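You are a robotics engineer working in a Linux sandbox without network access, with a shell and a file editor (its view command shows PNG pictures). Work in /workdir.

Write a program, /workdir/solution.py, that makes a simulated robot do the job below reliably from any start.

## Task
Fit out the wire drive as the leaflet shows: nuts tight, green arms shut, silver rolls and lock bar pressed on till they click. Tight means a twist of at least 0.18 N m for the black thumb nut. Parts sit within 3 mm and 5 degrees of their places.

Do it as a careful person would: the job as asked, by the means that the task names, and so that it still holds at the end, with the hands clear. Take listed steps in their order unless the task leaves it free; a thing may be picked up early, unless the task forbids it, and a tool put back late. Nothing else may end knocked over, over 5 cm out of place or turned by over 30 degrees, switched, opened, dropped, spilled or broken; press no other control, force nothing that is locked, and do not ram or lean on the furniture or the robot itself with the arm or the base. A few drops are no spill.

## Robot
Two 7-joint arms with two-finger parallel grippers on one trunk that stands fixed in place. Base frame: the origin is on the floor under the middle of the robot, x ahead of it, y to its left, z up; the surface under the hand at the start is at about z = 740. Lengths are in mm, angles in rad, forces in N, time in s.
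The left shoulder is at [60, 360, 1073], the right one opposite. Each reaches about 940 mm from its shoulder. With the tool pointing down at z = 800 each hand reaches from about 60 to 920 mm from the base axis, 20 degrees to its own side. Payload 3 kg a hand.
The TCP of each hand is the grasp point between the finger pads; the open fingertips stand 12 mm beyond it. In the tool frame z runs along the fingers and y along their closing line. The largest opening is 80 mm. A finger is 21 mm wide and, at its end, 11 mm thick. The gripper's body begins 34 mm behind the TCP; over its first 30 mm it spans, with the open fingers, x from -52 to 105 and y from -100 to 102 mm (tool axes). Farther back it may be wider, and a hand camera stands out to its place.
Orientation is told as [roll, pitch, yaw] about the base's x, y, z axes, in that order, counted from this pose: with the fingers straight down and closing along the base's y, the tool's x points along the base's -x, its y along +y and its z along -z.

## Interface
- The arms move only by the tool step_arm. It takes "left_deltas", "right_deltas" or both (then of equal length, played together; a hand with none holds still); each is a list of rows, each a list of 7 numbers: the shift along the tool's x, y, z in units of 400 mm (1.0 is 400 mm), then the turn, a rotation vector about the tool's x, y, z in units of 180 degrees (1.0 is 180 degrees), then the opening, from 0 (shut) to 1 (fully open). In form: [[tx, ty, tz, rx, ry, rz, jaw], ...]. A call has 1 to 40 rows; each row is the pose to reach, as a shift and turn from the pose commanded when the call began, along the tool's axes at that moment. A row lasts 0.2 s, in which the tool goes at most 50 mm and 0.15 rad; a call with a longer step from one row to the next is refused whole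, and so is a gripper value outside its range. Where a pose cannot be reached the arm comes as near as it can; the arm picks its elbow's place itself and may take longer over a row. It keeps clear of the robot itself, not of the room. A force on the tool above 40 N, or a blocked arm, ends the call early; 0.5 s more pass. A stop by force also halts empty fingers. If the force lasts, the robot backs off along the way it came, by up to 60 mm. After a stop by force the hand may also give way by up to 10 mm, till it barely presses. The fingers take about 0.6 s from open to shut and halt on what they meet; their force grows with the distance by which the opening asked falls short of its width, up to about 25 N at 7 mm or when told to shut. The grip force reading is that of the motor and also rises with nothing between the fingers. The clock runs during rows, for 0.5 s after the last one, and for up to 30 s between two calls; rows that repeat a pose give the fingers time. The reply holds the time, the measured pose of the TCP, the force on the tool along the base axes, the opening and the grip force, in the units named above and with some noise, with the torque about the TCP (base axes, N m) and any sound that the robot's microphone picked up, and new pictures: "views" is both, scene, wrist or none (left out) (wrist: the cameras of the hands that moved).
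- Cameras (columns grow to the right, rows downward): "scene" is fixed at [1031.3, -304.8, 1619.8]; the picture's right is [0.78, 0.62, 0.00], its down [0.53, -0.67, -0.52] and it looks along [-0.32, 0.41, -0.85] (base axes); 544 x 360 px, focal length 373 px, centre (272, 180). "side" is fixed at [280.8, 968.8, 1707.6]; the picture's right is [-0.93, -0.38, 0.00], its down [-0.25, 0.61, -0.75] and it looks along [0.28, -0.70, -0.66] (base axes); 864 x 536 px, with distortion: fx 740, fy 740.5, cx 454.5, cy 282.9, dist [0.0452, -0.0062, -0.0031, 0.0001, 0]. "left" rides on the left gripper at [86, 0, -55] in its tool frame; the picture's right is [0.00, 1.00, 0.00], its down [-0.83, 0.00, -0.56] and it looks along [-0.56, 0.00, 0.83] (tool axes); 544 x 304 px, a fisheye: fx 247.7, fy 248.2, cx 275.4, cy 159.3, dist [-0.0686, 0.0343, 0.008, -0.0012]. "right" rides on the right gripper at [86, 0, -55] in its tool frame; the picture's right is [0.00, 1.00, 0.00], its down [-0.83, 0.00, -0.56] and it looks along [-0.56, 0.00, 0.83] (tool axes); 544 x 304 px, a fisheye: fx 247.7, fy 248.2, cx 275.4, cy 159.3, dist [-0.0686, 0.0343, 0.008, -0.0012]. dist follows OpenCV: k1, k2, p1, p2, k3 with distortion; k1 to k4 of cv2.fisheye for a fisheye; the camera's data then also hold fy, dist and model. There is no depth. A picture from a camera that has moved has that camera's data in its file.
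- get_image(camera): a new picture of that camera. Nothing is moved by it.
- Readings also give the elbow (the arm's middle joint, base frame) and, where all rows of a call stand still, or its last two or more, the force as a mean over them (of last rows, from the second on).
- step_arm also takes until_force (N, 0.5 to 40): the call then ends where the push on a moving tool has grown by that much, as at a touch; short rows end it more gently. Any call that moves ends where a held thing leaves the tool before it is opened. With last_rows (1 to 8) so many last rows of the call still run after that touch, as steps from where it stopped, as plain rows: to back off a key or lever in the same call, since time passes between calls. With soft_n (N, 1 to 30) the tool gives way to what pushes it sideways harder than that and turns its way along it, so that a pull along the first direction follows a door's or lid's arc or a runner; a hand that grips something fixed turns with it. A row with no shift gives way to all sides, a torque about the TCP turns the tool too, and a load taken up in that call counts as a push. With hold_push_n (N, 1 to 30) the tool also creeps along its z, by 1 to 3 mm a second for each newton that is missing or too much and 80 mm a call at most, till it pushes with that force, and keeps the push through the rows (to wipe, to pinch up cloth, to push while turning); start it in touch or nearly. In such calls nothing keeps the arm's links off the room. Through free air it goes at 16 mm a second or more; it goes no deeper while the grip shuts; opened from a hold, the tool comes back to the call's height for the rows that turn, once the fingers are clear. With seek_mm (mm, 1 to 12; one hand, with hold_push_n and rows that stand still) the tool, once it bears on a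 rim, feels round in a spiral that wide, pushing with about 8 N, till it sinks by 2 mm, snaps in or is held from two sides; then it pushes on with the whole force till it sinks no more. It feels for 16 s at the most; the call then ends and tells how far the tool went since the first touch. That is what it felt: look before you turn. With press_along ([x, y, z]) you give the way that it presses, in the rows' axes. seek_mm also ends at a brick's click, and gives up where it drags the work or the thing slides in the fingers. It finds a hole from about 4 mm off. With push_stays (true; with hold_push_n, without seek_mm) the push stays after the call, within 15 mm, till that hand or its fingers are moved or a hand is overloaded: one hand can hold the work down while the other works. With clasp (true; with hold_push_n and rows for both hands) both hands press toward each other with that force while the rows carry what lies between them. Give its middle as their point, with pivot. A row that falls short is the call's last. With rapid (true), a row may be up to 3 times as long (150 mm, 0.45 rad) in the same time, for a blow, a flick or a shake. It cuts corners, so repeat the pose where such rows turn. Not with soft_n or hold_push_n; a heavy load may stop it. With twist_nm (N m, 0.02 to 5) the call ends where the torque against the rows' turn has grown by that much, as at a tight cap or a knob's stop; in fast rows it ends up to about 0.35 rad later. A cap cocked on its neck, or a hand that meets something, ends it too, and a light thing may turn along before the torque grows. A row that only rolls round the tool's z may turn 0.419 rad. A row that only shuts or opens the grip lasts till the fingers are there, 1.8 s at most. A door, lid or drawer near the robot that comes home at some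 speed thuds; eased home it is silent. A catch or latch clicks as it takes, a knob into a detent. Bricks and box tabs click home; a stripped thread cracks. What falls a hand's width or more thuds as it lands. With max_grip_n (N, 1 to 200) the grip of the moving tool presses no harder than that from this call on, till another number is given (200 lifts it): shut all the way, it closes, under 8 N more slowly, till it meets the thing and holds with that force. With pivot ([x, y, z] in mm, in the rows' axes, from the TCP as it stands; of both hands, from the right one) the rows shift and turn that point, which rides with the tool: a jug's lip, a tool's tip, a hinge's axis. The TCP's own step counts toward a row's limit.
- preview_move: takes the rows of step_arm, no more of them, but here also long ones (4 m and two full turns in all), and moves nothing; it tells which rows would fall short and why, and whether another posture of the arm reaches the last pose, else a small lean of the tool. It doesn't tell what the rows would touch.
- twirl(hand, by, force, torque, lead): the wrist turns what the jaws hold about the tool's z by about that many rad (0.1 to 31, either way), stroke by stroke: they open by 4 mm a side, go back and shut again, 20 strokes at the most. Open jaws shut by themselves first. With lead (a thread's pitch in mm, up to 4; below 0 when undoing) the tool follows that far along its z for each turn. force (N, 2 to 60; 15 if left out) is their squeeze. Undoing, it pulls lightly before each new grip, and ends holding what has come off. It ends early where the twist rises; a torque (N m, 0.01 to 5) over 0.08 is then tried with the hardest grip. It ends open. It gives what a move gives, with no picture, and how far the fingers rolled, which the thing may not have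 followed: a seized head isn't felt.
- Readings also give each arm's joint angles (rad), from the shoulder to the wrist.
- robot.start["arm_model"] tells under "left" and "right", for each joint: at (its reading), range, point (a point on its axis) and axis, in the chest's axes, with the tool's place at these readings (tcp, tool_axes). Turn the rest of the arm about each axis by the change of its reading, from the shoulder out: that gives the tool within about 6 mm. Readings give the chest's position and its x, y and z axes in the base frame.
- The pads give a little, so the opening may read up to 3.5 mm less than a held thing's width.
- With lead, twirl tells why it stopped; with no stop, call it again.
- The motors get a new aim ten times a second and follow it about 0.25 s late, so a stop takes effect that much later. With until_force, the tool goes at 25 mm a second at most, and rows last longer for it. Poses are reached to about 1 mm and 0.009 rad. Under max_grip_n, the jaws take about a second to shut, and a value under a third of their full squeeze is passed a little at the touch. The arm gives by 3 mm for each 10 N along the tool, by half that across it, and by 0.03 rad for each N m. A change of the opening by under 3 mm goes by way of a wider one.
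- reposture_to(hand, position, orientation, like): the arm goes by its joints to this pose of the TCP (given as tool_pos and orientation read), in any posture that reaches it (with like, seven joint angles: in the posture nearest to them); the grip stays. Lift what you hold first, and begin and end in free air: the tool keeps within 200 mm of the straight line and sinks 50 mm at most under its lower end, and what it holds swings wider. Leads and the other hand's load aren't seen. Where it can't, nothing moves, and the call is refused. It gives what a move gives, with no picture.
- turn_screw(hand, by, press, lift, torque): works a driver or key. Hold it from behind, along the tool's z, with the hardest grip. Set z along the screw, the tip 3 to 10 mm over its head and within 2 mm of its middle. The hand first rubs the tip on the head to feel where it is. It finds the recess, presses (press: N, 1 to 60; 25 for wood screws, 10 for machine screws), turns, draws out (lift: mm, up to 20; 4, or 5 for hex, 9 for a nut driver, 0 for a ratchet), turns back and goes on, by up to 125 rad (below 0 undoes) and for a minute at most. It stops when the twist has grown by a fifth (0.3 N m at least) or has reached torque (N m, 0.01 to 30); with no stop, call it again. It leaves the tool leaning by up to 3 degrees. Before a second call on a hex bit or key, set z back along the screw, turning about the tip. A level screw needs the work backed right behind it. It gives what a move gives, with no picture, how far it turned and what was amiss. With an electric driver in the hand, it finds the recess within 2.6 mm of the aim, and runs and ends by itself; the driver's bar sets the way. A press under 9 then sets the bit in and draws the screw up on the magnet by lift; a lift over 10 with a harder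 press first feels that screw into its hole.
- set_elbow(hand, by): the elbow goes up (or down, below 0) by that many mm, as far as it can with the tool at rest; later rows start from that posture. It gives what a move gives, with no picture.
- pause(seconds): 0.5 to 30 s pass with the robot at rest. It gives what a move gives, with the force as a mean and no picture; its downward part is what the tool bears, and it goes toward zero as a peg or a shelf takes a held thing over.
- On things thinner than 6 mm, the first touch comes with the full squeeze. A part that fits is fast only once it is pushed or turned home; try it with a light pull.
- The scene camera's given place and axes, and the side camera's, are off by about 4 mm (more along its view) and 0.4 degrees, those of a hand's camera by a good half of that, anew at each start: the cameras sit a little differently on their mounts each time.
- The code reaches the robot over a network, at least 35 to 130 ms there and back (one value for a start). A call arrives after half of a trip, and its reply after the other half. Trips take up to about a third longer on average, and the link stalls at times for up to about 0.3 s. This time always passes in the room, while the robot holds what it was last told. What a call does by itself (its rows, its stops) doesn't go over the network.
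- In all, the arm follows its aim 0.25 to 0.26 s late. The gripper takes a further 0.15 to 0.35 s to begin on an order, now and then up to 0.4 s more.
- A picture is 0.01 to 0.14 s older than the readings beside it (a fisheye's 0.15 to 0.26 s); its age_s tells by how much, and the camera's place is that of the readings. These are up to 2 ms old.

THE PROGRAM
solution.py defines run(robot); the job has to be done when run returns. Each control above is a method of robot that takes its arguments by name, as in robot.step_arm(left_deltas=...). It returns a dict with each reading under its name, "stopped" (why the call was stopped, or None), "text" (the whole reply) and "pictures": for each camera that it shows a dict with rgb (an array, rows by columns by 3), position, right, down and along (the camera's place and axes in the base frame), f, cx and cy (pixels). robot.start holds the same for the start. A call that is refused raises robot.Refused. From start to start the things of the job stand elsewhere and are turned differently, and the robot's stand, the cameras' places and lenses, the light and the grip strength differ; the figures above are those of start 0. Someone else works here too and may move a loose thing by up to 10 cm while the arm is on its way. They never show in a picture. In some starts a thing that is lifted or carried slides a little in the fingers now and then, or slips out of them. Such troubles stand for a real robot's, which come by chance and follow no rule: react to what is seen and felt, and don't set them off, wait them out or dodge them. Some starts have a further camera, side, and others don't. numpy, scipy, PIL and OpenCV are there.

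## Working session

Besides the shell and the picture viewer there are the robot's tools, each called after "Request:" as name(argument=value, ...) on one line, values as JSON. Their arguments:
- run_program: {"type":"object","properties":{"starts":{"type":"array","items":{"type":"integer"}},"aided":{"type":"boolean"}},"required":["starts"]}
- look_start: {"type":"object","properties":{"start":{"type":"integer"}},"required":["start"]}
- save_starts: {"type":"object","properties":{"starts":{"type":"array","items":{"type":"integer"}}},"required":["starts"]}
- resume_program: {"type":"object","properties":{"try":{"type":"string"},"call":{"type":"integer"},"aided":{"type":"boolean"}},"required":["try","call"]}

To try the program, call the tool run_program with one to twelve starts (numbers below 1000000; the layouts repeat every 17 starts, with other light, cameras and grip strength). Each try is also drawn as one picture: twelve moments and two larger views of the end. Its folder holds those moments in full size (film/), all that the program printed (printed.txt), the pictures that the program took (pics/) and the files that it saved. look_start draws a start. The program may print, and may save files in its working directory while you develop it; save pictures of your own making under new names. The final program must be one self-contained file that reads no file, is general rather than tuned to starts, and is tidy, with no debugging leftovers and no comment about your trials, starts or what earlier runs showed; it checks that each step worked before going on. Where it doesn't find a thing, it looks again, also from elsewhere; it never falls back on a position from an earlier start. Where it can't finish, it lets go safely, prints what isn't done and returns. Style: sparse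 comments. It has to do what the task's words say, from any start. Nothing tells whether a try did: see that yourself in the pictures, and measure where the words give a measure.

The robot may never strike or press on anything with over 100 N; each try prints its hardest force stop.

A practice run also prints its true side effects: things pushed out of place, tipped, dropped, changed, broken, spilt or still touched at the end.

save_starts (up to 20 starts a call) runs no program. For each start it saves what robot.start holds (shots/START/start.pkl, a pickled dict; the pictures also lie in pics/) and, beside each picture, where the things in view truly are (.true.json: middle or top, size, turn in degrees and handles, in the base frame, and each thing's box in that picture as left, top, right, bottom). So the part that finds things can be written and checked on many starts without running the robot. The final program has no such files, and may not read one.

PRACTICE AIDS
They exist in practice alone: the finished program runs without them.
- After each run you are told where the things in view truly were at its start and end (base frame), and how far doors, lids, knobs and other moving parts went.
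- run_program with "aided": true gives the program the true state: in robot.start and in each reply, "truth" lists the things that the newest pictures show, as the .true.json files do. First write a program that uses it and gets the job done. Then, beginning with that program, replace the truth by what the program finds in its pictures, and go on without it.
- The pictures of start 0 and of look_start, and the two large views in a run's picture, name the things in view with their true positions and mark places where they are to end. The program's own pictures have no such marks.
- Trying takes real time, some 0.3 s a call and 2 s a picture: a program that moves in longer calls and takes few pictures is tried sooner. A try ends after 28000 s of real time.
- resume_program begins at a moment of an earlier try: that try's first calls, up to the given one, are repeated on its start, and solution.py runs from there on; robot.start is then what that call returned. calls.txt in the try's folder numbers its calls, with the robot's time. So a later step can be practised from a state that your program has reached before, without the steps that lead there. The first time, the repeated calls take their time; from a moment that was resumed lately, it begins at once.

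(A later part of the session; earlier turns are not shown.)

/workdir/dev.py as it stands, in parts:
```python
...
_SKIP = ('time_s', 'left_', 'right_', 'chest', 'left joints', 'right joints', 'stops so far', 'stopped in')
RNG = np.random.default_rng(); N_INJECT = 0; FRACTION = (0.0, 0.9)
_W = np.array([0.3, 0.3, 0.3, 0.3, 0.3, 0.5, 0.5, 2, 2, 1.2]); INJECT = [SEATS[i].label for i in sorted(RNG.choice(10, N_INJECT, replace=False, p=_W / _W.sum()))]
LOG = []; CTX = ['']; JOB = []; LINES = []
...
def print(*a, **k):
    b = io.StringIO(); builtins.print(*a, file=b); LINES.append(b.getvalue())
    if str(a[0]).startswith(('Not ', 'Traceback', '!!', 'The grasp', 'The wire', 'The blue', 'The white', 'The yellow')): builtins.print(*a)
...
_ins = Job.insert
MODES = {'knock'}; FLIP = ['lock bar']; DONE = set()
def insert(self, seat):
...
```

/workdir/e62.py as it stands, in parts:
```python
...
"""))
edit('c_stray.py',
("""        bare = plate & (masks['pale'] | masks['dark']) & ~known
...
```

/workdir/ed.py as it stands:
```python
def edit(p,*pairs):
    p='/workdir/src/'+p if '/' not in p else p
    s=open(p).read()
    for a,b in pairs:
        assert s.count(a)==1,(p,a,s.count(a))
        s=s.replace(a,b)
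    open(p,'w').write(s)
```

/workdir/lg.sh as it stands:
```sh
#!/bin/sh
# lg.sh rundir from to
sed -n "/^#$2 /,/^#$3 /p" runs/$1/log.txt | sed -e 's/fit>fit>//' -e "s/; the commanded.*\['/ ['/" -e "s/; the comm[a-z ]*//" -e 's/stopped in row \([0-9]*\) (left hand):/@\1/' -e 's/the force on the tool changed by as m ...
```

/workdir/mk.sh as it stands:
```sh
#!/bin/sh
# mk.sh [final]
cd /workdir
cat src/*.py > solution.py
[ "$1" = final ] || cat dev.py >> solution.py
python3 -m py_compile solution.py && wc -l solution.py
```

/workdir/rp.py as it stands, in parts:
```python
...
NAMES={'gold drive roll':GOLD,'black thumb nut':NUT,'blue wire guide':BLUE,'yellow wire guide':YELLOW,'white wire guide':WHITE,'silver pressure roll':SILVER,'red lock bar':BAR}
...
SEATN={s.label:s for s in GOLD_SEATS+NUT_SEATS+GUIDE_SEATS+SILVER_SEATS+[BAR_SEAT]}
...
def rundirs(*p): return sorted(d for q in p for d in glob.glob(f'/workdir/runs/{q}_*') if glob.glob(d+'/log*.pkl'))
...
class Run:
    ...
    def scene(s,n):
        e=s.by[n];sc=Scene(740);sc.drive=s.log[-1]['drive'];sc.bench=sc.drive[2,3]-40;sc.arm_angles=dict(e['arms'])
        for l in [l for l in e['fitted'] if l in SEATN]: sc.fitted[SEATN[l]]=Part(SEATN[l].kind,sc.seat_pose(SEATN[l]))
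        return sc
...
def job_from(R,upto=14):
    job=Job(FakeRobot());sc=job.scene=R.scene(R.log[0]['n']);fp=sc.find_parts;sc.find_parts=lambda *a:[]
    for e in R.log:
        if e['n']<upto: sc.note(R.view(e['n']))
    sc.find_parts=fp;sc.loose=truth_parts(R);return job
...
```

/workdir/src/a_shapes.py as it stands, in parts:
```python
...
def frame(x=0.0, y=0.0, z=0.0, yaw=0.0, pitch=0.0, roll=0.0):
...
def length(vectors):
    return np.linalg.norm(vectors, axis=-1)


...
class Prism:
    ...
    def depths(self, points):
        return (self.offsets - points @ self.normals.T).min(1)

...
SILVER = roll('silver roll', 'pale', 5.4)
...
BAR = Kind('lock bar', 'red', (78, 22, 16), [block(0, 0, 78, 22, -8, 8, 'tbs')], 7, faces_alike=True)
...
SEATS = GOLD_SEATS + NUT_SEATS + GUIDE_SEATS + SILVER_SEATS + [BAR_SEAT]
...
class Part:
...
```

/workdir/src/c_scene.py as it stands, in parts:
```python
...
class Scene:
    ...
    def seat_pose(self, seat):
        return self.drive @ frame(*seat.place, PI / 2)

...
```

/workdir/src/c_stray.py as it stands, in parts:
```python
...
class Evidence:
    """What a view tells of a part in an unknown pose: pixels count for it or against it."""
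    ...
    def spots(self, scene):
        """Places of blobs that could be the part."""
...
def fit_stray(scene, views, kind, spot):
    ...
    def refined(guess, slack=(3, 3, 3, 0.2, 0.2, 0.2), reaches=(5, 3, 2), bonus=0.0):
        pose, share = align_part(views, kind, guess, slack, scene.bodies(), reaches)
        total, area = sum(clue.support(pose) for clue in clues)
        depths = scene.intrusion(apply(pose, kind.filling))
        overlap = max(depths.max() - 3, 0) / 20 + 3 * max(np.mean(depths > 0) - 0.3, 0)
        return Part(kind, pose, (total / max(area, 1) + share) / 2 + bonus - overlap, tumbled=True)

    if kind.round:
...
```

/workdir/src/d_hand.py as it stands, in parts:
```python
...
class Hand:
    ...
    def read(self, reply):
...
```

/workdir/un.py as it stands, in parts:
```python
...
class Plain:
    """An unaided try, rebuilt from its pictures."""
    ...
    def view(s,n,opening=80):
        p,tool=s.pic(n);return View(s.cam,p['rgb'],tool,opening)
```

```bash
cd /workdir && export OMP_NUM_THREADS=1 OPENBLAS_NUM_THREADS=1; cat > t63.py <<'EOF'
from cs import *
old={};exec(''.join(open(f).read() for f in sorted(glob.glob('/workdir/old/src_050/*.py'))),old)
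def one(d):
    try: R=Run(d)
    except Exception: return []
    es=[e for e in R.log if 'hunt' in e['where'] and 'examine' not in e['where'] and 'look_round' not in e['where']]
    if not es: return []
    base=job_from(R).scene;out=[]
    for e in es:
        ctx=e['ctx'];kind=SEATN[ctx].kind if ctx in SEATN else None
        if kind is None: continue
        sc=R.scene(e['n']);sc.leaflet=base.leaflet;sc.free=base.free.copy()
        T=[t for t in e['truth'] if t['name'] in NAMES and not any(length(t['centre']-q.centre)<5 for q in sc.fitted.values())]
        mine=[t for t in T if NAMES[t['name']] is kind]
        sc.loose=[Part(NAMES[t['name']],frame(*t['centre'],np.radians(t['yaw']))) for t in T if t not in mine and t['tilt'] in (0,180) and t['centre'][2]<765]
        v=R.view(e['n'])
        old.update({k:globals()[k] for k in ('SILVER','NUT','DRIVE')})
        new=list(Evidence(sc,v,kind).spots(sc));was=list(old['Evidence'](sc,v,kind).spots(sc))
        def st(S): return [any(length(s[:2]-t['centre'][:2])<40 for s in S) for t in mine],sum(all(length(s[:2]-t['centre'][:2])>=40 for t in mine) for s in S)
        out.append((d.split('/')[-1],e['n'],kind.name,[(t['centre'],length(t['centre']-v.eye)) for t in mine],st(was),st(new)))
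    return out
if __name__=='__main__':
    res=[r for rs in Pool(2).map(one,rundirs('03*','04[2-8]'),1) for r in rs]
    pickle.dump(res,open('spots.pkl','wb'))
    import collections
    by=collections.defaultdict(lambda:np.zeros(3));fa=collections.defaultdict(lambda:np.zeros(3))
    for d,n,k,mine,was,new in res:
        fa[k]+=[1,was[1],new[1]]
        for (c,dist),a,b in zip(mine,was[0],new[0]):
            if dist<330:
                by[k,c[2]>778]+=[1,a,b]
                if c[2]>778 and not b: print('miss',d,n,k,c,round(dist),a)
    for k in sorted(by): print(k,by[k])
    for k in sorted(fa): print('false',k,fa[k])
EOF
time python t63.py
cat > t64.py <<'EOF'
from un import *
P=Plain('050_start521');sc=P.scene
for s in SEATS[:5]: sc.fitted[s]=Part(s.kind,sc.seat_pose(s))
sc.loose=[p for p in sc.loose if p.kind in (YELLOW,SILVER,BAR)]
for n in (199,213,215,216,217,231,232,252,260,267,269,270,298,305,308,320): 
    v=P.view(n);print(n,[s[:2].round().tolist() for s in Evidence(sc,v,WHITE).spots(sc)])
EOF
python t64.py
```

```text
miss 038_start254 155 white guide [745.0, 115.0, 786.0] 193 False
miss 044_start353 200 silver roll [750.0, 6.0, 798.0] 289 True
miss 045_start404 314 silver roll [761.0, 48.0, 800.0] 187 False
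miss 045_start404 450 silver roll [763.0, 52.0, 800.0] 188 False
miss 045_start405 158 white guide [741.0, 9.0, 786.0] 322 False
miss 045_start405 221 white guide [741.0, 9.0, 786.0] 181 False
miss 045_start406 176 silver roll [720.0, 21.0, 812.0] 249 False
miss 045_start406 232 silver roll [720.0, 21.0, 812.0] 306 False
miss 045_start406 247 silver roll [720.0, 21.0, 812.0] 152 False
miss 045_start407 202 silver roll [691.0, 10.0, 828.0] 272 False
miss 045_start407 211 silver roll [691.0, 10.0, 828.0] 300 False
miss 045_start407 220 silver roll [691.0, 10.0, 828.0] 220 False
miss 045_start407 221 silver roll [691.0, 10.0, 828.0] 243 False
miss 045_start407 222 silver roll [691.0, 10.0, 828.0] 176 False
miss 045_start407 231 silver roll [691.0, 10.0, 828.0] 191 False
miss 045_start407 250 silver roll [691.0, 10.0, 828.0] 270 False
miss 045_start407 255 silver roll [691.0, 10.0, 828.0] 301 False
miss 045_start407 278 silver roll [691.0, 10.0, 828.0] 146 False
miss 045_start408 174 silver roll [751.0, 3.0, 798.0] 296 False
miss 045_start409 213 silver roll [726.0, 74.0, 813.0] 324 False
miss 046_start411 164 silver roll [759.0, 28.0, 800.0] 285 False
miss 046_start411 166 silver roll [759.0, 28.0, 800.0] 231 True
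miss 046_start411 242 silver roll [759.0, 28.0, 800.0] 192 False
miss 048_start417 150 white guide [715.0, -28.0, 797.0] 234 True
miss 048_start417 163 white guide [715.0, -28.0, 797.0] 272 False
miss 048_start417 164 white guide [715.0, -28.0, 797.0] 178 False
miss 048_start417 166 white guide [715.0, -28.0, 797.0] 204 True
miss 048_start417 210 white guide [715.0, -28.0, 797.0] 234 True
miss 048_start417 223 white guide [715.0, -28.0, 797.0] 273 False
miss 048_start417 224 white guide [715.0, -28.0, 797.0] 178 False
miss 048_start417 226 white guide [715.0, -28.0, 797.0] 203 False
('blue guide', False) [5. 5. 5.]
('gold roll', False) [11. 11. 11.]
('lock bar', False) [11. 11. 11.]
('lock bar', True) [39. 32. 39.]
('silver roll', False) [78. 63. 63.]
('silver roll', True) [55. 23. 35.]
('thumb nut', False) [16. 13. 13.]
('thumb nut', True) [2. 2. 2.]
('white guide', False) [2. 2. 2.]
('white guide', True) [26. 18. 15.]
('yellow guide', False) [4. 4. 4.]
('yellow guide', True) [3. 3. 3.]
false blue guide [5. 0. 0.]
false gold roll [8. 0. 0.]
false lock bar [110.   4.   0.]
false silver roll [189.  70.  29.]
false thumb nut [12. 23. 23.]
false white guide [77.  0.  4.]
false yellow guide [7. 0. 0.]
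drive 0.8727983 [760.83  49.37 779.29]
199 [[737.0, 51.0]]
213 []
215 [[737.0, 60.0]]
216 [[734.0, 69.0]]
217 [[739.0, 65.0]]
231 [[735.0, 61.0]]
232 [[740.0, 72.0]]
252 [[736.0, 65.0]]
260 [[740.0, 77.0]]
267 [[695.0, 58.0], [732.0, 72.0]]
269 [[746.0, 56.0]]
270 [[736.0, 56.0]]
298 [[734.0, 66.0]]
305 [[729.0, 78.0]]
308 [[699.0, 94.0]]
320 [[735.0, 59.0]]
real	3m10.:00s
user	5m22.402s
sys	0m20.174s
```

```bash
cd /workdir && export OMP_NUM_THREADS=1 OPENBLAS_NUM_THREADS=1; python cs.py r3.pkl "not (place=='drive' and kind=='silver roll') and (kind in ('white guide','silver roll') or place!='bench' or i%3==0)" > r3.txt 2>&1; cat r3.txt
```

```text
Still running in the background as job /tmp/bash_jobs.1000/e2187f684bb3 (pid 8321).
```

```bash
cd /workdir && cat r3.txt
```

```text
('bench', 'blue guide') 7 / 7 scores [0.72 0.74 0.8  0.88 0.91]
('bench', 'gold roll') 7 / 7 scores [0.85 0.87 0.93 0.94 0.96]
('bench', 'lock bar') 13 / 13 scores [0.74 0.81 0.89 0.93 0.96]
('bench', 'silver roll') 37 / 37 scores [0.51 0.54 0.87 0.92 0.94]
('bench', 'thumb nut') 11 / 11 scores [0.77 0.79 0.84 0.87 0.87]
('bench', 'white guide') 12 / 12 scores [0.68 0.7  0.83 0.89 0.89]
('bench', 'yellow guide') 6 / 6 scores [0.74 0.74 0.8  0.91 0.91]
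('drive', 'blue guide') 2 / 2 scores [0.59 0.6  0.63 0.66 0.66]
('drive', 'gold roll') 1 / 1 scores [0.73 0.73 0.73 0.73 0.73]
('drive', 'lock bar') 35 / 35 scores [0.8  0.83 0.88 0.9  0.93]
('drive', 'thumb nut') 3 / 3 scores [0.68 0.69 0.74 0.86 0.89]
('drive', 'white guide') 19 / 19 scores [0.57 0.61 0.77 0.87 0.89]
('drive', 'yellow guide') 9 / 9 scores [0.6  0.64 0.76 0.86 0.86]
('none', 'gold roll') 7 / 8 scores [-1.44 -0.84  0.08  0.28  0.51]
('none', 'lock bar') 7 / 9 scores [-0.69 -0.68 -0.67  0.89  0.9 ]
('none', 'silver roll') 63 / 73 scores [-2.52 -0.8  -0.08  0.61  0.91]
('none', 'thumb nut') 10 / 11 scores [-3.37 -3.17 -1.79 -0.99  0.9 ]
('none', 'white guide') 11 / 16 scores [-2.98 -2.54 -0.7   0.61  0.86]
('none', 'yellow guide') 4 / 4 scores [0.   0.   0.07 0.28 0.34]
good 264 / 283 time 10.121934771116546
  63 033_start228:274 lock bar none s0.90 t0 [649. 390. 748.]
  145 038_start247:22 gold roll none s0.51 t0 [522. 164. 747.]
  212 045_start404:244 silver roll none s0.81 t90 [761.  48. 799.]
  213 045_start404:252 silver roll none s0.70 t90 [762.  47. 799.]
  223 045_start404:385 silver roll none s0.73 t90 [763.  52. 799.]
  240 045_start406:178 silver roll none s0.55 t64 [719.  22. 812.]
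  242 045_start406:194 silver roll none s0.41 t76 [722.  19. 806.]
  253 045_start407:213 silver roll none s0.62 t1 [691.   9. 827.]
  254 045_start407:224 silver roll none s0.71 t1 [691.  10. 827.]
  274 045_start408:209 silver roll none s0.88 t0 [600.  -0. 747.]
  280 045_start409:215 silver roll none s0.77 t27 [727.  74. 813.]
  314 046_start411:397 silver roll none s0.91 t0 [657. 309. 746.]
  326 046_start413:231 lock bar none s0.88 t0 [746.  31. 805.]
  335 046_start414:77 thumb nut none s0.90 t180 [665. 135. 791.]
  373 050_start521:233 white guide none s0.86 t0 [732.  69. 796.]
  377 050_start521:261 white guide none s0.77 t0 [732.  69. 796.]
  380 050_start521:310 white guide none s0.43 t99 [554.  65. 851.]
  387 050_start521:395 white guide none s0.44 t23 [732.  73. 800.]
  390 050_start521:423 white guide none s0.37 t121 [731.  69. 797.]
```

```bash
cd /workdir && export OMP_NUM_THREADS=1 OPENBLAS_NUM_THREADS=1; python - <<'EOF'
from ed import edit
edit('c_stray.py',
("""        return Part(kind, pose, (total / max(area, 1) + share) / 2 + bonus - overlap, tumbled=True)
""","""        afloat = 0.15 * (depths.max() < -6)
        return Part(kind, pose, (total / max(area, 1) + share) / 2 + bonus - overlap - afloat, tumbled=True)
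"""))
s=open('dev.py').read()
s=s.replace("N_INJECT = 0","N_INJECT = 3").replace("MODES = {'knock'}","MODES = {'over'}").replace("[0.3, 0.3, 0.3, 0.3, 0.3, 0.5, 0.5, 2, 2, 1.2]","[0.3, 0.6, 0.3, 0.6, 0.4, 2, 1.2, 2, 1.2, 1.2]")
open('dev.py','w').write(s)
EOF
python cs.py r4.pkl "i in (380,256,246,296,80,374)"; ./mk.sh
```

```text
('drive', 'lock bar') 1 / 1 scores [0.88 0.88 0.88 0.88 0.88]
('drive', 'silver roll') 3 / 3 scores [0.57 0.57 0.59 0.65 0.67]
('drive', 'white guide') 1 / 1 scores [0.75 0.75 0.75 0.75 0.75]
('none', 'white guide') 1 / 1 scores [0.28 0.28 0.28 0.28 0.28]
good 6 / 6 time 9.601433992385864
1934 solution.py
```

Request:
run_program(starts=[422,423,424,425,426,427,428,429], aided=true)

```text
start 422: the program ran to its end; ended at 1613 s after 388 calls; force stops 0; side effects: none; picture: runs/051_start422/film.png
truly, at the start (base frame, mm): gold drive roll middle [649.0, 187.0, 746.0], turned -111.0 degrees; gold drive roll middle [705.0, 348.0, 746.0], turned -67.0 degrees; blue wire guide middle [827.0, 383.0, 757.0], turned -90.0 degrees; yellow wire guide middle [847.0, 204.0, 757.0], turned -62.0 degrees; white wire guide middle [828.0, 263.0, 757.0], turned -51.0 degrees; black thumb nut middle [760.0, 267.0, 752.0], turned -99.0 degrees; silver pressure roll middle [608.0, -69.0, 746.0], turned -103.0 degrees; black thumb nut middle [683.0, 260.0, 752.0], turned -92.0 degrees; silver pressure roll middle [727.0, -188.0, 746.0], turned -85.0 degrees; red lock bar middle [793.0, -132.0, 748.0], turned -106.0 degrees; left pressure arm middle [789.0, 112.0, 787.0], turned to 45.0 degrees (shut 0.0, open 45.0); right pressure arm middle [789.0, -12.0, 787.0], turned to 45.0 degrees (shut 0.0, open 45.0)
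truly, at the end (base frame, mm): gold drive roll middle [695.0, 14.0, 792.0], turned -171.0 degrees; gold drive roll middle [695.0, 86.0, 792.0], turned -107.0 degrees; blue wire guide middle [715.0, 128.0, 797.0], turned -90.0 degrees; yellow wire guide middle [715.0, 50.0, 797.0], turned -90.0 degrees; white wire guide middle [715.0, -28.0, 797.0], turned -90.0 degrees; black thumb nut middle [695.0, 86.0, 810.0], turned -167.0 degrees; silver pressure roll middle [736.0, 86.0, 792.0], turned -59.0 degrees; black thumb nut middle [695.0, 14.0, 810.0], turned -46.0 degrees; silver pressure roll middle [736.0, 14.0, 792.0], turned -25.0 degrees; red lock bar middle [779.0, 50.0, 812.0], turned -90.0 degrees
truly, parts that move: left pressure arm turns from 0 (shut) to 45 (open) degrees: 45 at the start, -0 to 45 on the way, 0.6 at the end; right pressure arm turns from 0 (shut) to 45 (open) degrees: 45 at the start, -0 to 45 on the way, 0.5 at the end
!! INJECT 71 right thumb nut [694.5  16.9 848.6  -1.8   0.    0. ]
!! SET 106 r thumb 644 310 t90
!! SET 130 l thumb 661 311 t0
!! INJECT 193 white guide [737.5  61.4 834.6  -1.5   0.    0. ]
The white guide slipped out of the fingers
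!! INJECT 256 left silver roll [731.3  76.5 853.8  -0.2   0.    0. ]
!! SET 286 l silver 591 90 t0
!! EVENT 311 t>fetch>set_down>set_down>go>travel>move [ 641. -138.  766.] stopped in row 6 (right hand): the held thing left the tool; the comma [('silver pressure roll', [736.0, 86.0, 792.0], -59.0, 0), ('silver pressure roll', [709.0, -180.0, 746.0], -85.0, 0)]
!! SET 337 r silver 638 -136 t0
The wire drive is fitted out
cpu 282 wall 1538 pics 164

start 423: the program ran to its end; ended at 1654 s after 388 calls; force stops 0; side effects: none; picture: runs/051_start423/film.png
truly, at the start (base frame, mm): gold drive roll middle [677.0, 241.0, 746.0], turned -120.0 degrees; gold drive roll middle [689.0, 310.0, 746.0], turned -66.0 degrees; blue wire guide middle [860.0, 417.0, 757.0], turned -118.0 degrees; yellow wire guide middle [814.0, 284.0, 757.0], turned -109.0 degrees; white wire guide middle [774.0, 267.0, 757.0], turned -83.0 degrees; black thumb nut middle [736.0, 234.0, 752.0], turned -87.0 degrees; silver pressure roll middle [668.0, -131.0, 746.0], turned -103.0 degrees; black thumb nut middle [770.0, 318.0, 752.0], turned -101.0 degrees; silver pressure roll middle [693.0, -275.0, 746.0], turned -71.0 degrees; red lock bar middle [767.0, -148.0, 748.0], turned -102.0 degrees; right pressure arm middle [789.0, -12.0, 787.0], turned to 45.0 degrees (shut 0.0, open 45.0); left pressure arm middle [789.0, 112.0, 787.0], turned to 45.0 degrees (shut 0.0, open 45.0)
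truly, at the end (base frame, mm): 
truly, parts that move: right pressure arm turns from 0 (shut) to 45 (open) degrees: 45 at the start, -0 to 45 on the way, -0 at the end; left pressure arm turns from 0 (shut) to 45 (open) degrees: 45 at the start, -0 to 45 on the way, 1.1 at the end
!! INJECT 109 yellow guide [749.7 131.8 832.9  -1.5   0.    0. ]
The yellow guide slipped out of the fingers
!! SET 139 l yellow 601 111 t0
!! INJECT 176 left silver roll [733.1  68.6 852.4   0.3   0.    0. ]
!! SET 203 r silver 597 29 t0
!! SLID 223 silver pressure roll off(tool) [ 0.4 -0.  -1.1] tilt 180
!! INJECT 267 lock bar [717.6 -32.5 850.8  -1.5   0.    0. ]
!! EX 280 lock 814 -37 787 t0 s0.90 ?
!! EX 286 lock 814 -37 787 t0 s0.91 ?
!! SET 295 r lock 639 -134 t0
!! EX 304 lock 640 -135 747 t0 s0.89 ?
!! SET 324 l lock 699 314 t180
!! EX 331 lock 699 314 747 t0 s0.91 ?
!! SET 343 l lock 681 339 t90
!! EX 350 lock 681 339 778 t90 s0.90 ?
!! SET 366 l lock 669 375 t0
!! EX 373 lock 669 375 747 t0 s0.88 ?
The wire drive is fitted out
cpu 349 wall 1699 pics 158

start 424: the program ran to its end; ended at 1881 s after 452 calls; force stops 0; side effects: none; picture: runs/051_start424/film.png
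truly, at the start (base frame, mm): gold drive roll middle [622.0, 239.0, 746.0], turned -56.0 degrees; gold drive roll middle [695.0, 325.0, 746.0], turned -74.0 degrees; blue wire guide middle [750.0, 371.0, 757.0], turned -90.0 degrees; yellow wire guide middle [944.0, 286.0, 757.0], turned -59.0 degrees; white wire guide middle [781.0, 228.0, 757.0], turned -109.0 degrees; black thumb nut middle [735.0, 250.0, 752.0], turned -96.0 degrees; silver pressure roll middle [662.0, -154.0, 746.0], turned -97.0 degrees; black thumb nut middle [794.0, 351.0, 752.0], turned -118.0 degrees; silver pressure roll middle [598.0, -155.0, 746.0], turned -68.0 degrees; red lock bar middle [831.0, -168.0, 748.0], turned -71.0 degrees; left pressure arm middle [789.0, 112.0, 787.0], turned to 45.0 degrees (shut 0.0, open 45.0); right pressure arm middle [789.0, -12.0, 787.0], turned to 45.0 degrees (shut 0.0, open 45.0)
truly, at the end (base frame, mm): gold drive roll middle [695.0, 86.0, 792.0], turned -97.0 degrees; gold drive roll middle [694.0, 14.0, 792.0], turned -114.0 degrees; blue wire guide middle [715.0, 128.0, 797.0], turned -90.0 degrees; yellow wire guide middle [715.0, 50.0, 797.0], turned -90.0 degrees; white wire guide middle [715.0, -28.0, 797.0], turned -90.0 degrees; black thumb nut middle [694.0, 86.0, 810.0], turned -162.0 degrees; silver pressure roll middle [751.0, 47.0, 786.0], turned 113.0 degrees; black thumb nut middle [695.0, 14.0, 810.0], turned 174.0 degrees; silver pressure roll middle [592.0, 90.0, 746.0], turned -14.0 degrees; red lock bar middle [831.0, -168.0, 748.0], turned -71.0 degrees
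truly, parts that move: left pressure arm turns from 0 (shut) to 45 (open) degrees: 45 at the start, -0 to 45 on the way, -0 at the end; right pressure arm turns from 0 (shut) to 45 (open) degrees: 45 at the start, -0 to 45 on the way, -0 at the end
!! INJECT 170 left silver roll [735.7  74.3 851.5   0.2   0.    0. ]
!! SET 203 l silver 592 89 t0
!! EVENT 214 fit>fit>insert>insert>go>travel>move [736.  85. 848.] stopped in row 11 (left hand): the held thing left the tool; the comma [('silver pressure roll', [750.0, 47.0, 786.0], 114.0, 180), ('silver pressure roll', [596.0, 89.0, 746.0], 179.0, 180)]
!! SLID 234 silver pressure roll off(tool) [ 0.3 -0.4  0.2] tilt 180
!! SLID 239 silver pressure roll off(tool) [ 0.4 -0.4 -0.2] tilt 180
!! SLID 244 silver pressure roll off(tool) [-0.4 -0.4 -0.1] tilt 180
!! SET 248 l silver 591 90 t0
!! EX 254 silver 591 90 745 t0 s0.91 ?
!! SLID 259 silver pressure roll off(tool) [-0.1 -0.2 -0.2] tilt 180
!! SLID 264 silver pressure roll off(tool) [-0.1  0.2 -0. ] tilt 180
!! SET 275 l silver 591 89 t0
!! EX 281 silver 590 89 745 t0 s0.89 ?
!! SLID 296 silver pressure roll off(tool) [ 0.2 -0.3 -0.7] tilt 180
!! SET 300 l silver 592 90 t0
!! SLID 311 silver pressure roll off(tool) [-0.8  0.2 -0.2] tilt 179
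!! SLID 316 silver pressure roll off(tool) [-0.6  0.4  0.3] tilt 179
!! SLID 321 silver pressure roll off(tool) [-0.5  0.1 -0.3] tilt 180
!! SET 325 l silver 591 89 t0
!! SLID 336 silver pressure roll off(tool) [-0.3  0.5 -0.3] tilt 180
!! SET 350 l silver 591 89 t0
!! EX 356 silver 591 89 745 t0 s0.92 ?
!! SLID 366 silver pressure roll off(tool) [-0.7 -0.5 -0.4] tilt 180
!! SLID 371 silver pressure roll off(tool) [-0.9 -0.1 -0.6] tilt 180
!! SET 375 l silver 591 91 t0
!! SLID 386 silver pressure roll off(tool) [ 0.4  0.  -0.5] tilt 180
!! SLID 391 silver pressure roll off(tool) [ 1.   0.3 -0.2] tilt 180
!! SLID 396 silver pressure roll off(tool) [ 0.3 -0.1 -0.4] tilt 180
!! SET 400 l silver 593 89 t0
!! SLID 411 silver pressure roll off(tool) [-0.7  0.5  0.1] tilt 180
!! SLID 416 silver pressure roll off(tool) [-0.5  0.6 -1. ] tilt 180
!! SLID 421 silver pressure roll off(tool) [-0.2 -0.1 -0. ] tilt 180
!! SET 425 l silver 592 89 t0
!! SLID 436 silver pressure roll off(tool) [-0.  -0.4 -0.6] tilt 180
!! SLID 441 silver pressure roll off(tool) [-0.6 -0.4 -0.5] tilt 180
!! SLID 446 silver pressure roll off(tool) [-0.5  0.3 -0.8] tilt 180
!! SET 450 l silver 591 90 t0
Not done: left silver roll, right silver roll, lock bar; the left silver roll would not go on
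cpu 755 wall 2300 pics 163

start 425: the program ran to its end; ended at 1438 s after 338 calls; force stops 0; side effects: none; picture: runs/051_start425/film.png
truly, at the start (base frame, mm): gold drive roll middle [670.0, 233.0, 746.0], turned -106.0 degrees; gold drive roll middle [651.0, 325.0, 746.0], turned -126.0 degrees; blue wire guide middle [817.0, 384.0, 757.0], turned -59.0 degrees; yellow wire guide middle [809.0, 328.0, 757.0], turned -64.0 degrees; white wire guide middle [745.0, 261.0, 757.0], turned -56.0 degrees; black thumb nut middle [633.0, 138.0, 752.0], turned -82.0 degrees; silver pressure roll middle [604.0, -101.0, 746.0], turned -110.0 degrees; black thumb nut middle [898.0, 238.0, 752.0], turned -95.0 degrees; silver pressure roll middle [640.0, -203.0, 746.0], turned -99.0 degrees; red lock bar middle [821.0, -116.0, 748.0], turned -112.0 degrees; right pressure arm middle [789.0, -12.0, 787.0], turned to 45.0 degrees (shut 0.0, open 45.0)
truly, at the end (base frame, mm): gold drive roll middle [695.0, 86.0, 792.0], turned -146.0 degrees; gold drive roll middle [695.0, 14.0, 792.0], turned -165.0 degrees; blue wire guide middle [715.0, 128.0, 797.0], turned -90.0 degrees; yellow wire guide middle [715.0, 50.0, 797.0], turned -90.0 degrees; white wire guide middle [715.0, -28.0, 797.0], turned -90.0 degrees; black thumb nut middle [694.0, 86.0, 810.0], turned -152.0 degrees; silver pressure roll middle [736.0, 86.0, 792.0], turned -99.0 degrees; black thumb nut middle [695.0, 14.0, 810.0], turned 109.0 degrees; silver pressure roll middle [735.0, 14.0, 792.0], turned -84.0 degrees; red lock bar middle [779.0, 50.0, 812.0], turned -90.0 degrees
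truly, parts that move: right pressure arm turns from 0 (shut) to 45 (open) degrees: 45 at the start, -0 to 45 on the way, -0 at the end; left pressure arm turns from 0 (shut) to 45 (open) degrees: 45 at the start, -0 to 45 on the way, 0.2 at the end
!! INJECT 105 white guide [722.   37.5 848.8  -1.8   0.    0. ]
The white guide slipped out of the fingers
!! INJECT 139 yellow guide [721.4  69.8 848.8  -1.5   0.    0. ]
The yellow guide slipped out of the fingers
!! SET 171 l yellow 692 309 t90
!! SET 193 l yellow 684 322 t0
!! INJECT 252 right silver roll [717.2 -19.1 852.4   0.2   0.    0. ]
!! EX 272 silver 712 -12 813 t61 s0.59 e1 t61
!! SET 285 r silver 598 -10 t0
The wire drive is fitted out
cpu 276 wall 1489 pics 144

start 426: the program ran to its end; ended at 1374 s after 278 calls; force stops 0; side effects: roll nut on the floor; picture: runs/051_start426/film.png
truly, at the start (base frame, mm): gold drive roll middle [704.0, 237.0, 746.0], turned -71.0 degrees; gold drive roll middle [761.0, 390.0, 746.0], turned -109.0 degrees; blue wire guide middle [821.0, 396.0, 757.0], turned -90.0 degrees; yellow wire guide middle [769.0, 263.0, 757.0], turned -75.0 degrees; white wire guide middle [825.0, 296.0, 757.0], turned -88.0 degrees; black thumb nut middle [841.0, 194.0, 752.0], turned -119.0 degrees; silver pressure roll middle [606.0, -136.0, 746.0], turned -96.0 degrees; black thumb nut middle [770.0, 326.0, 752.0], turned -105.0 degrees; silver pressure roll middle [726.0, -290.0, 746.0], turned -95.0 degrees; red lock bar middle [820.0, -126.0, 748.0], turned -56.0 degrees; left pressure arm middle [789.0, 112.0, 787.0], turned to 45.0 degrees (shut 0.0, open 45.0); right pressure arm middle [789.0, -12.0, 787.0], turned to 45.0 degrees (shut 0.0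, open 45.0)
truly, at the end (base frame, mm): gold drive roll middle [695.0, 14.0, 792.0], turned -101.0 degrees; gold drive roll middle [695.0, 86.0, 792.0], turned -149.0 degrees; blue wire guide middle [821.0, 396.0, 757.0], turned -90.0 degrees; yellow wire guide middle [769.0, 263.0, 757.0], turned -75.0 degrees; white wire guide middle [825.0, 296.0, 757.0], turned -88.0 degrees; black thumb nut middle [694.0, 86.0, 810.0], turned -161.0 degrees; silver pressure roll middle [606.0, -136.0, 746.0], turned -96.0 degrees; black thumb nut middle [643.0, 534.0, 12.0], turned 28.0 degrees; silver pressure roll middle [726.0, -290.0, 746.0], turned -95.0 degrees; red lock bar middle [820.0, -126.0, 748.0], turned -56.0 degrees
truly, parts that move: left pressure arm turns from 0 (shut) to 45 (open) degrees: 45 at the start, 45 to 45 on the way, 45 at the end; right pressure arm turns from 0 (shut) to 45 (open) degrees: 45 at the start, 45 to 45 on the way, 45 at the end
!! INJECT 40 left thumb nut [695.7  89.1 846.7  -1.7   0.    0. ]
Not done: right thumb nut, blue guide, white guide, yellow guide, left silver roll, right silver roll, lock bar, arms shut; no thumb nut was found within reach
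cpu 345 wall 1457 pics 191

start 427: the program ran to its end; ended at 2014 s after 487 calls; force stops 0; side effects: none; picture: runs/051_start427/film.png
truly, at the start (base frame, mm): gold drive roll middle [628.0, 269.0, 746.0], turned -79.0 degrees; gold drive roll middle [600.0, 343.0, 746.0], turned -99.0 degrees; blue wire guide middle [839.0, 357.0, 757.0], turned -126.0 degrees; yellow wire guide middle [911.0, 292.0, 757.0], turned -117.0 degrees; white wire guide middle [824.0, 265.0, 757.0], turned -106.0 degrees; black thumb nut middle [743.0, 222.0, 752.0], turned -107.0 degrees; silver pressure roll middle [616.0, -114.0, 746.0], turned -81.0 degrees; black thumb nut middle [760.0, 322.0, 752.0], turned -61.0 degrees; silver pressure roll middle [599.0, -247.0, 746.0], turned -126.0 degrees; red lock bar middle [681.0, -217.0, 748.0], turned -100.0 degrees; right pressure arm middle [789.0, -12.0, 787.0], turned to 45.0 degrees (shut 0.0, open 45.0); left pressure arm middle [789.0, 112.0, 787.0], turned to 45.0 degrees (shut 0.0, open 45.0); leaflet middle [994.0, -65.0, 873.0], turned -84.0 degrees
truly, at the end (base frame, mm): gold drive roll middle [695.0, 86.0, 792.0], turned -118.0 degrees; gold drive roll middle [695.0, 14.0, 792.0], turned -136.0 degrees; blue wire guide middle [715.0, 128.0, 797.0], turned -90.0 degrees; yellow wire guide middle [715.0, 50.0, 797.0], turned -90.0 degrees; white wire guide middle [715.0, -28.0, 797.0], turned 90.0 degrees; black thumb nut middle [694.0, 86.0, 810.0], turned -170.0 degrees; silver pressure roll middle [736.0, 86.0, 792.0], turned -1.0 degrees; black thumb nut middle [695.0, 14.0, 810.0], turned -93.0 degrees; silver pressure roll middle [736.0, 14.0, 792.0], turned -76.0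 degrees; red lock bar middle [779.0, 50.0, 812.0], turned -90.0 degrees
truly, parts that move: right pressure arm turns from 0 (shut) to 45 (open) degrees: 45 at the start, -0 to 45 on the way, 0.4 at the end; left pressure arm turns from 0 (shut) to 45 (open) degrees: 45 at the start, -0 to 45 on the way, 0 at the end
The grasp of a gold roll failed
!! INJECT 95 right thumb nut [708.4  77.8 858.1  -1.8   0.    0. ]
!! SET 130 r thumb 641 289 t90
!! SET 155 l thumb 654 290 t0
!! INJECT 218 white guide [717.2 -22.3 833.1  -1.7   0.    0. ]
The white guide slipped out of the fingers
!! EX 239 white 716 -52 798 t114 s0.52 e1 t116
!! SET 313 r white 612 -36 t0
The grasp of a white guide failed
!! SET 341 l white 594 -30 t0
!! INJECT 368 yellow guide [719.6  61.  849.5  -1.5   0.    0. ]
The yellow guide slipped out of the fingers
!! SET 400 l yellow 595 60 t0
The wire drive is fitted out
cpu 334 wall 1832 pics 209

start 428: the program ran to its end; ended at 1258 s after 296 calls; force stops 0; side effects: none; picture: runs/051_start428/film.png
truly, at the start (base frame, mm): gold drive roll middle [598.0, 196.0, 746.0], turned -97.0 degrees; gold drive roll middle [696.0, 278.0, 746.0], turned -84.0 degrees; blue wire guide middle [743.0, 387.0, 757.0], turned -75.0 degrees; yellow wire guide middle [732.0, 337.0, 757.0], turned -76.0 degrees; white wire guide middle [798.0, 214.0, 757.0], turned -79.0 degrees; black thumb nut middle [774.0, 269.0, 752.0], turned -116.0 degrees; silver pressure roll middle [617.0, -60.0, 746.0], turned -85.0 degrees; black thumb nut middle [790.0, 369.0, 752.0], turned -78.0 degrees; silver pressure roll middle [666.0, -125.0, 746.0], turned -84.0 degrees; red lock bar middle [725.0, -235.0, 748.0], turned -108.0 degrees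; right pressure arm middle [789.0, -12.0, 787.0], turned to 45.0 degrees (shut 0.0, open 45.0); left pressure arm middle [789.0, 112.0, 787.0], turned to 45.0 degrees (shut 0.0, open 45.0)
truly, at the end (base frame, mm): gold drive roll middle [695.0, 14.0, 792.0], turned -137.0 degrees; gold drive roll middle [694.0, 86.0, 792.0], turned -94.0 degrees; blue wire guide middle [715.0, 128.0, 797.0], turned -90.0 degrees; yellow wire guide middle [715.0, 50.0, 797.0], turned -90.0 degrees; white wire guide middle [715.0, -28.0, 797.0], turned -90.0 degrees; black thumb nut middle [694.0, 86.0, 810.0], turned -178.0 degrees; silver pressure roll middle [735.0, 14.0, 792.0], turned 50.0 degrees; black thumb nut middle [695.0, 14.0, 810.0], turned -143.0 degrees; silver pressure roll middle [736.0, 86.0, 792.0], turned -13.0 degrees; red lock bar middle [779.0, 50.0, 812.0], turned -90.0 degrees
truly, parts that move: right pressure arm turns from 0 (shut) to 45 (open) degrees: 45 at the start, -0 to 45 on the way, -0 at the end; left pressure arm turns from 0 (shut) to 45 (open) degrees: 45 at the start, -0 to 45 on the way, 0.2 at the end
The grasp of a gold roll failed
!! INJECT 112 white guide [750.7  76.3 824.6  -1.7   0.    0. ]
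The white guide slipped out of the fingers
!! SET 136 l white 594 121 t0
!! INJECT 196 right silver roll [681.5 -21.3 852.3   0.3   0.    0. ]
!! INJECT 245 lock bar [735.6  -6.3 844.2  -1.4   0.    0. ]
!! SET 271 l lock 641 -134 t0
The wire drive is fitted out
cpu 173 wall 1222 pics 122

start 429: the program ran to its end; ended at 1682 s after 407 calls; force stops 0; side effects: none; picture: runs/051_start429/film.png
truly, at the start (base frame, mm): gold drive roll middle [616.0, 126.0, 746.0], turned -84.0 degrees; gold drive roll middle [649.0, 345.0, 746.0], turned -68.0 degrees; blue wire guide middle [738.0, 427.0, 757.0], turned -66.0 degrees; yellow wire guide middle [785.0, 269.0, 757.0], turned -66.0 degrees; white wire guide middle [845.0, 225.0, 757.0], turned -101.0 degrees; black thumb nut middle [671.0, 236.0, 752.0], turned -74.0 degrees; silver pressure roll middle [615.0, -148.0, 746.0], turned -81.0 degrees; black thumb nut middle [729.0, 332.0, 752.0], turned -117.0 degrees; silver pressure roll middle [698.0, -265.0, 746.0], turned -103.0 degrees; red lock bar middle [797.0, -130.0, 748.0], turned -123.0 degrees; right pressure arm middle [789.0, -12.0, 787.0], turned to 45.0 degrees (shut 0.0, open 45.0); left pressure arm middle [789.0, 112.0, 787.0], turned to 45.0 degrees (shut 0.0, open 45.0)
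truly, at the end (base frame, mm): gold drive roll middle [695.0, 14.0, 792.0], turned -167.0 degrees; gold drive roll middle [695.0, 86.0, 792.0], turned -109.0 degrees; blue wire guide middle [715.0, 128.0, 797.0], turned -90.0 degrees; yellow wire guide middle [715.0, 50.0, 797.0], turned -90.0 degrees; white wire guide middle [715.0, -28.0, 797.0], turned -90.0 degrees; black thumb nut middle [694.0, 14.0, 810.0], turned -138.0 degrees; silver pressure roll middle [736.0, 86.0, 792.0], turned -32.0 degrees; black thumb nut middle [694.0, 86.0, 810.0], turned 178.0 degrees; silver pressure roll middle [735.0, 14.0, 792.0], turned -54.0 degrees; red lock bar middle [779.0, 50.0, 812.0], turned -89.0 degrees
truly, parts that move: right pressure arm turns from 0 (shut) to 45 (open) degrees: 45 at the start, -0 to 45 on the way, -0 at the end; left pressure arm turns from 0 (shut) to 45 (open) degrees: 45 at the start, -0 to 45 on the way, 0.1 at the end
!! INJECT 111 blue guide [718.7 173.6 822.7  -1.6   0.    0. ]
The blue guide slipped out of the fingers
!! SET 136 l blue 714 236 t0
!! INJECT 160 white guide [737.1  15.5 825.8  -1.4   0.    0. ]
The white guide slipped out of the fingers
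!! SET 185 r white 594 -17 t0
!! INJECT 209 yellow guide [744.7 142.4 833.5  -1.6   0.    0. ]
The yellow guide slipped out of the fingers
!! SET 233 l yellow 691 314 t90
!! SET 256 l yellow 680 302 t0
!! SLID 294 silver pressure roll off(tool) [0.1 0.1 3.7] tilt 0
!! EVENT 349 t>fetch>set_down>set_down>go>travel>move [ 641. -136.  772.] stopped in row 10 (right hand): the held thing left the tool; the comm [('red lock bar', [709.0, -136.0, 748.0], -115.0, 0)]
!! SET 376 r lock 640 -135 t0
The wire drive is fitted out
cpu 295 wall 1674 pics 157
```

```bash
cd /workdir && ./mk.sh final >/dev/null; ./lg.sh 051_start424 203 250 190; grep -n "EX" runs/051_start424/log.txt | head
```

```text
#203 910 l set_down>set_down>release>rise>move {views: wrist} p[595.9, 90.6, 795.3] o[0.002, 0.002, 0.0] j48.6 F[0.2, 0.6, 0.6] E1283  
!! SET 203 l silver 592 89 t0
#204 942 l fetch>confirm>examine>look_round>look_from>go {views: wrist} p[593.3, 89.7, 819.8] o[0.002, 0.0, 0.0] j79.6 F[-0.5, 0.2, -0.3] E1300  
#205 944 l fetch>confirm>examine>look_round>look_from>go {views: wrist} p[592.6, 90.4, 818.8] o[-0.003, 0.002, -1.093] j79.6 F[-0.3, -1.1, -0.7] E1301  
#206 947 l fetch>confirm>examine>look_round>look_from>go {views: wrist} p[592.7, 89.6, 819.0] o[0.003, -0.005, -2.199] j79.6 F[-0.3, -0.5, 0.4] E1302  
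#207 950 l fetch>confirm>examine>look_round>look_from>go {views: wrist} p[591.7, 90.1, 818.3] o[-0.002, 0.002, 2.988] j79.6 F[0.3, 0.7, -0.3] E1299  
#208 956 l fetch>confirm>examine>look_round>look_from>go  p[591.9, 89.3, 819.6] o[-0.001, -0.003, -0.452] j79.6 F[-0.3, 0.2, 0.1] E1300  
#209 959 l fetch>confirm>examine>look_round>look_from>go {views: wrist} p[592.4, 90.6, 818.9] o[-0.004, 0.0, 1.199] j79.6 F[-0.2, 0.2, 0.4] E1286  
   EX 209 silver 592 89 745 t0 s0.91 e0 t0
#210 972 l fetch>pick>go  p[595.5, 89.4, 775.1] o[-0.004, 0.002, -0.351] j55.8 F[-0.7, -0.2, -0.6] E1272  
#211 975 l fetch>pick>move {until_force: 6} p[594.2, 89.2, 754.9] o[-0.004, 0.0, -0.351] j55.8 F[0.6, 0.4, -0.7] E1262  
#212 977 l fetch>pick>set_jaw>stay {views: wrist} p[594.1, 89.0, 755.1] o[-0.004, 0.002, -0.351] j39.0 F[-0.3, 0.5, 0.7] E1262  
#213 978 l fetch>pick>rise>move {until_force: 12} p[593.8, 88.4, 770.0] o[-0.004, 0.002, -0.351] j39.0 F[-0.9, 0.2, -1.4] E1269  
#214 981 l insert>insert>go {views: wrist} p[736.5, 84.8, 848.2] o[0.007, -0.002, -0.005] j0.1 F[0.4, -0.5, -0.7] E1217 @11 the held thing left the tool
!! EVENT 214 insert>insert>go [736.  85. 848.] @11 the held thing left the tool[(silver pressure roll, [750.0, 47.0, 786.0], 114.0, 180), (silver pressure roll, [596.0, 89.0, 746.0], 179.0, 
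The left silver roll slipped out of the fingers
#215 983 l find_fallen>rise>move  p[737.5, 86.0, 898.4] o[0.007, -0.002, -0.003] j0.1 F[-0.1, 0.1, -0.9] E1242  
#216 984 r find_fallen>rise>move  p[430.9, -519.7, 999.6] o[-0.003, 0.0, -0.003] j79.6 F[0.0, -0.3, 0.4] E1396  
#217 986 l find_fallen>hunt>look_from>go {views: wrist} p[593.1, 90.3, 899.2] o[0.0, 0.0, -0.002] j79.7 F[0.6, 0.8, -0.9] E1334  
#218 988 l find_fallen>hunt>examine>look_round>look_from>go {views: wrist} p[595.0, 90.3, 818.3] o[0.0, 0.0, -0.002] j79.7 F[0.1, 0.3, -0.1] E1298  
#219 991 l find_fallen>hunt>examine>look_round>look_from>go {views: wrist} p[595.3, 90.0, 818.1] o[0.0, 0.002, -1.102] j79.7 F[-1.0, -0.3, -0.3] E1299  
#220 994 l find_fallen>hunt>examine>look_round>look_from>go {views: wrist} p[594.7, 89.9, 817.8] o[0.0, -0.002, -2.199] j79.7 F[0.0, -0.4, -0.5] E1303  
#221 997 l find_fallen>hunt>examine>look_round>look_from>go {views: wrist} p[595.3, 90.1, 819.0] o[0.002, -0.002, 2.985] j79.7 F[0.2, 0.1, 0.1] E1297  
#222 1002 l find_fallen>hunt>examine>look_round>look_from>go  p[595.0, 90.2, 817.8] o[0.0, -0.002, -0.454] j79.7 F[0.6, -1.0, -0.8] E1300  
#223 1006 l find_fallen>hunt>examine>look_round>look_from>go {views: wrist} p[595.1, 89.8, 818.8] o[0.002, 0.002, 1.203] j79.7 F[-0.7, 0.2, 0.1] E1285  
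   EX 223 silver 596 89 745 t0 s0.90 e1 t180
#224 1039 l fetch>confirm>examine>look_round>look_from>go {views: wrist} p[595.6, 90.1, 818.9] o[0.0, 0.003, -0.002] j79.7 F[-0.2, 1.2, 0.2] E1299  
#225 1042 l fetch>confirm>examine>look_round>look_from>go {views: wrist} p[596.5, 89.8, 817.8] o[-0.002, 0.0, -1.1] j79.7 F[0.5, -0.3, -0.4] E1301  
#226 1044 l fetch>confirm>examine>look_round>look_from>go {views: wrist} p[596.1, 89.8, 818.9] o[0.0, 0.001, -2.204] j79.7 F[0.0, -0.9, 0.4] E1302  
#227 1047 l fetch>confirm>examine>look_round>look_from>go {views: wrist} p[596.2, 90.0, 818.6] o[0.0, 0.004, 2.984] j79.7 F[-0.7, -0.2, 0.6] E1295  
#228 1053 l fetch>confirm>examine>look_round>look_from>go  p[597.2, 90.6, 819.3] o[-0.002, -0.002, -0.459] j79.7 F[0.0, -1.1, 0.2] E1300  
#229 1057 l fetch>confirm>examine>look_round>look_from>go {views: wrist} p[595.8, 90.2, 818.2] o[-0.002, 0.0, 1.201] j79.7 F[0.0, -0.4, 0.3] E1284  
   EX 229 silver 596 89 745 t0 s0.91 e1 t180
#230 1068 l fetch>pick>go  p[600.1, 89.5, 775.5] o[0.004, 0.0, -0.174] j54.8 F[0.1, 0.4, -1.1] E1271  
#231 1070 l fetch>pick>move {until_force: 6} p[599.7, 88.3, 754.3] o[0.004, 0.0, -0.174] j54.8 F[0.3, -0.4, 0.5] E1258  
#232 1072 l fetch>pick>set_jaw>stay {views: wrist} p[599.6, 88.4, 754.4] o[0.002, 0.0, -0.174] j38.6 F[0.2, 0.1, 0.5] E1258  
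#233 1074 l fetch>pick>rise>move {until_force: 12} p[598.6, 87.6, 769.7] o[0.004, 0.0, -0.174] j38.6 F[0.2, 0.5, -1.3] E1268  
#234 1077 l insert>insert>go {views: wrist} p[738.7, 86.4, 826.9] o[0.0, 0.005, -0.002] j38.6 F[0.6, 0.2, -1.1] E1207  
!! SLID 234 silver pressure roll off(tool) [ 0.3 -0.4  0.2] tilt 180
   LOAD -0.37954619396079536
#235 1081 l insert>insert>move {until_force: 4} p[739.0, 86.5, 803.8] o[-0.001, 0.003, -0.002] j38.6 F[0.9, 0.1, -0.3] E1193 @12 touch
#236 1082 l insert>insert>press>stay {hold_push_n: 12} p[739.4, 86.4, 803.6] o[-0.009, -0.002, -0.004] j38.6 F[-2.1, 1.6, 10.4] E1193  
#237 1083 l insert>insert>press>rise>move  p[739.4, 86.4, 803.6] o[-0.007, 0.0, -0.004] j38.6 F[-0.3, 0.2, 7.2] E1193  
#238 1085 l insert>insert>rise>move {until_force: 10} p[738.6, 86.5, 823.9] o[0.0, 0.005, -0.002] j38.6 F[-0.2, 0.1, -1.6] E1206  
#239 1086 l insert>insert>move {until_force: 10, views: wrist} p[738.7, 86.4, 827.5] o[-0.002, -0.003, 0.007] j38.6 F[0.7, 0.6, -1.1] E1208  
!! SLID 239 silver pressure roll off(tool) [ 0.4 -0.4 -0.2] tilt 180
   LOAD -0.3898575312998865
#240 1090 l insert>insert>move {until_force: 4} p[739.3, 85.9, 803.6] o[-0.004, -0.003, 0.007] j38.6 F[0.2, -0.6, 0.1] E1194 @12 touch
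#241 1091 l insert>insert>press>stay {hold_push_n: 12} p[739.5, 85.9, 803.4] o[-0.01, -0.005, 0.004] j38.6 F[-5.9, 3.0, 11.9] E1197  
#242 1092 l insert>insert>press>rise>move  p[739.3, 85.9, 803.5] o[-0.005, -0.005, 0.007] j38.6 F[1.2, 0.0, 2.9] E1194  
#243 1094 l insert>insert>rise>move {until_force: 10} p[739.5, 85.9, 824.2] o[-0.002, -0.004, 0.007] j38.6 F[0.2, -0.4, -2.1] E1205  
#244 1095 l insert>insert>move {until_force: 10, views: wrist} p[739.0, 86.4, 827.6] o[-0.002, 0.004, -0.003] j38.6 F[-0.3, 0.3, -0.6] E1206  
!! SLID 244 silver pressure roll off(tool) [-0.4 -0.4 -0.1] tilt 180
The left silver roll needs a new grip
#245 1098 l set_down>set_down>go  p[594.7, 91.7, 769.9] o[-0.002, 0.002, -0.003] j38.6 F[0.0, -1.0, -1.8] E1270  
#246 1101 l set_down>set_down>move {until_force: 3} p[595.0, 90.1, 754.4] o[-0.002, 0.002, -0.003] j38.6 F[0.4, 0.7, -0.7] E1258 @10 touch
#247 1102 l set_down>set_down>release>set_jaw>stay  p[595.0, 90.1, 754.4] o[-0.002, 0.002, -0.003] j48.5 F[0.1, 0.2, -0.1] E1258  
#248 1105 l set_down>set_down>release>rise>move {views: wrist} p[594.1, 89.5, 793.6] o[-0.002, 0.002, -0.003] j48.5 F[0.0, 0.3, 0.2] E1283  
!! SET 248 l silver 591 90 t0
#249 1136 l fetch>confirm>examine>look_round>look_from>go {views: wrist} p[591.3, 89.3, 818.5] o[0.004, -0.002, -0.002] j79.8 F[-0.1, 0.2, 0.4] E1301  
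#250 1139 l fetch>confirm>examine>look_round>look_from>go {views: wrist} p[591.4, 90.4, 819.2] o[0.006, 0.0, -1.1] j79.8 F[-0.1, -0.7, -0.1] E1307  
249:   EX 184 silver 750 47 785 t0 s0.79 e1 t180
283:   EX 209 silver 592 89 745 t0 s0.91 e0 t0
300:   EX 223 silver 596 89 745 t0 s0.90 e1 t180
307:   EX 229 silver 596 89 745 t0 s0.91 e1 t180
340:!! EX 254 silver 591 90 745 t0 s0.91 ?
374:!! EX 281 silver 590 89 745 t0 s0.89 ?
405:   EX 306 silver 592 90 745 t0 s0.92 e1 t180
438:   EX 331 silver 592 89 745 t0 s0.90 e0 t180
469:!! EX 356 silver 591 89 745 t0 s0.92 ?
501:   EX 381 silver 592 91 745 t0 s0.86 e0 t180
```

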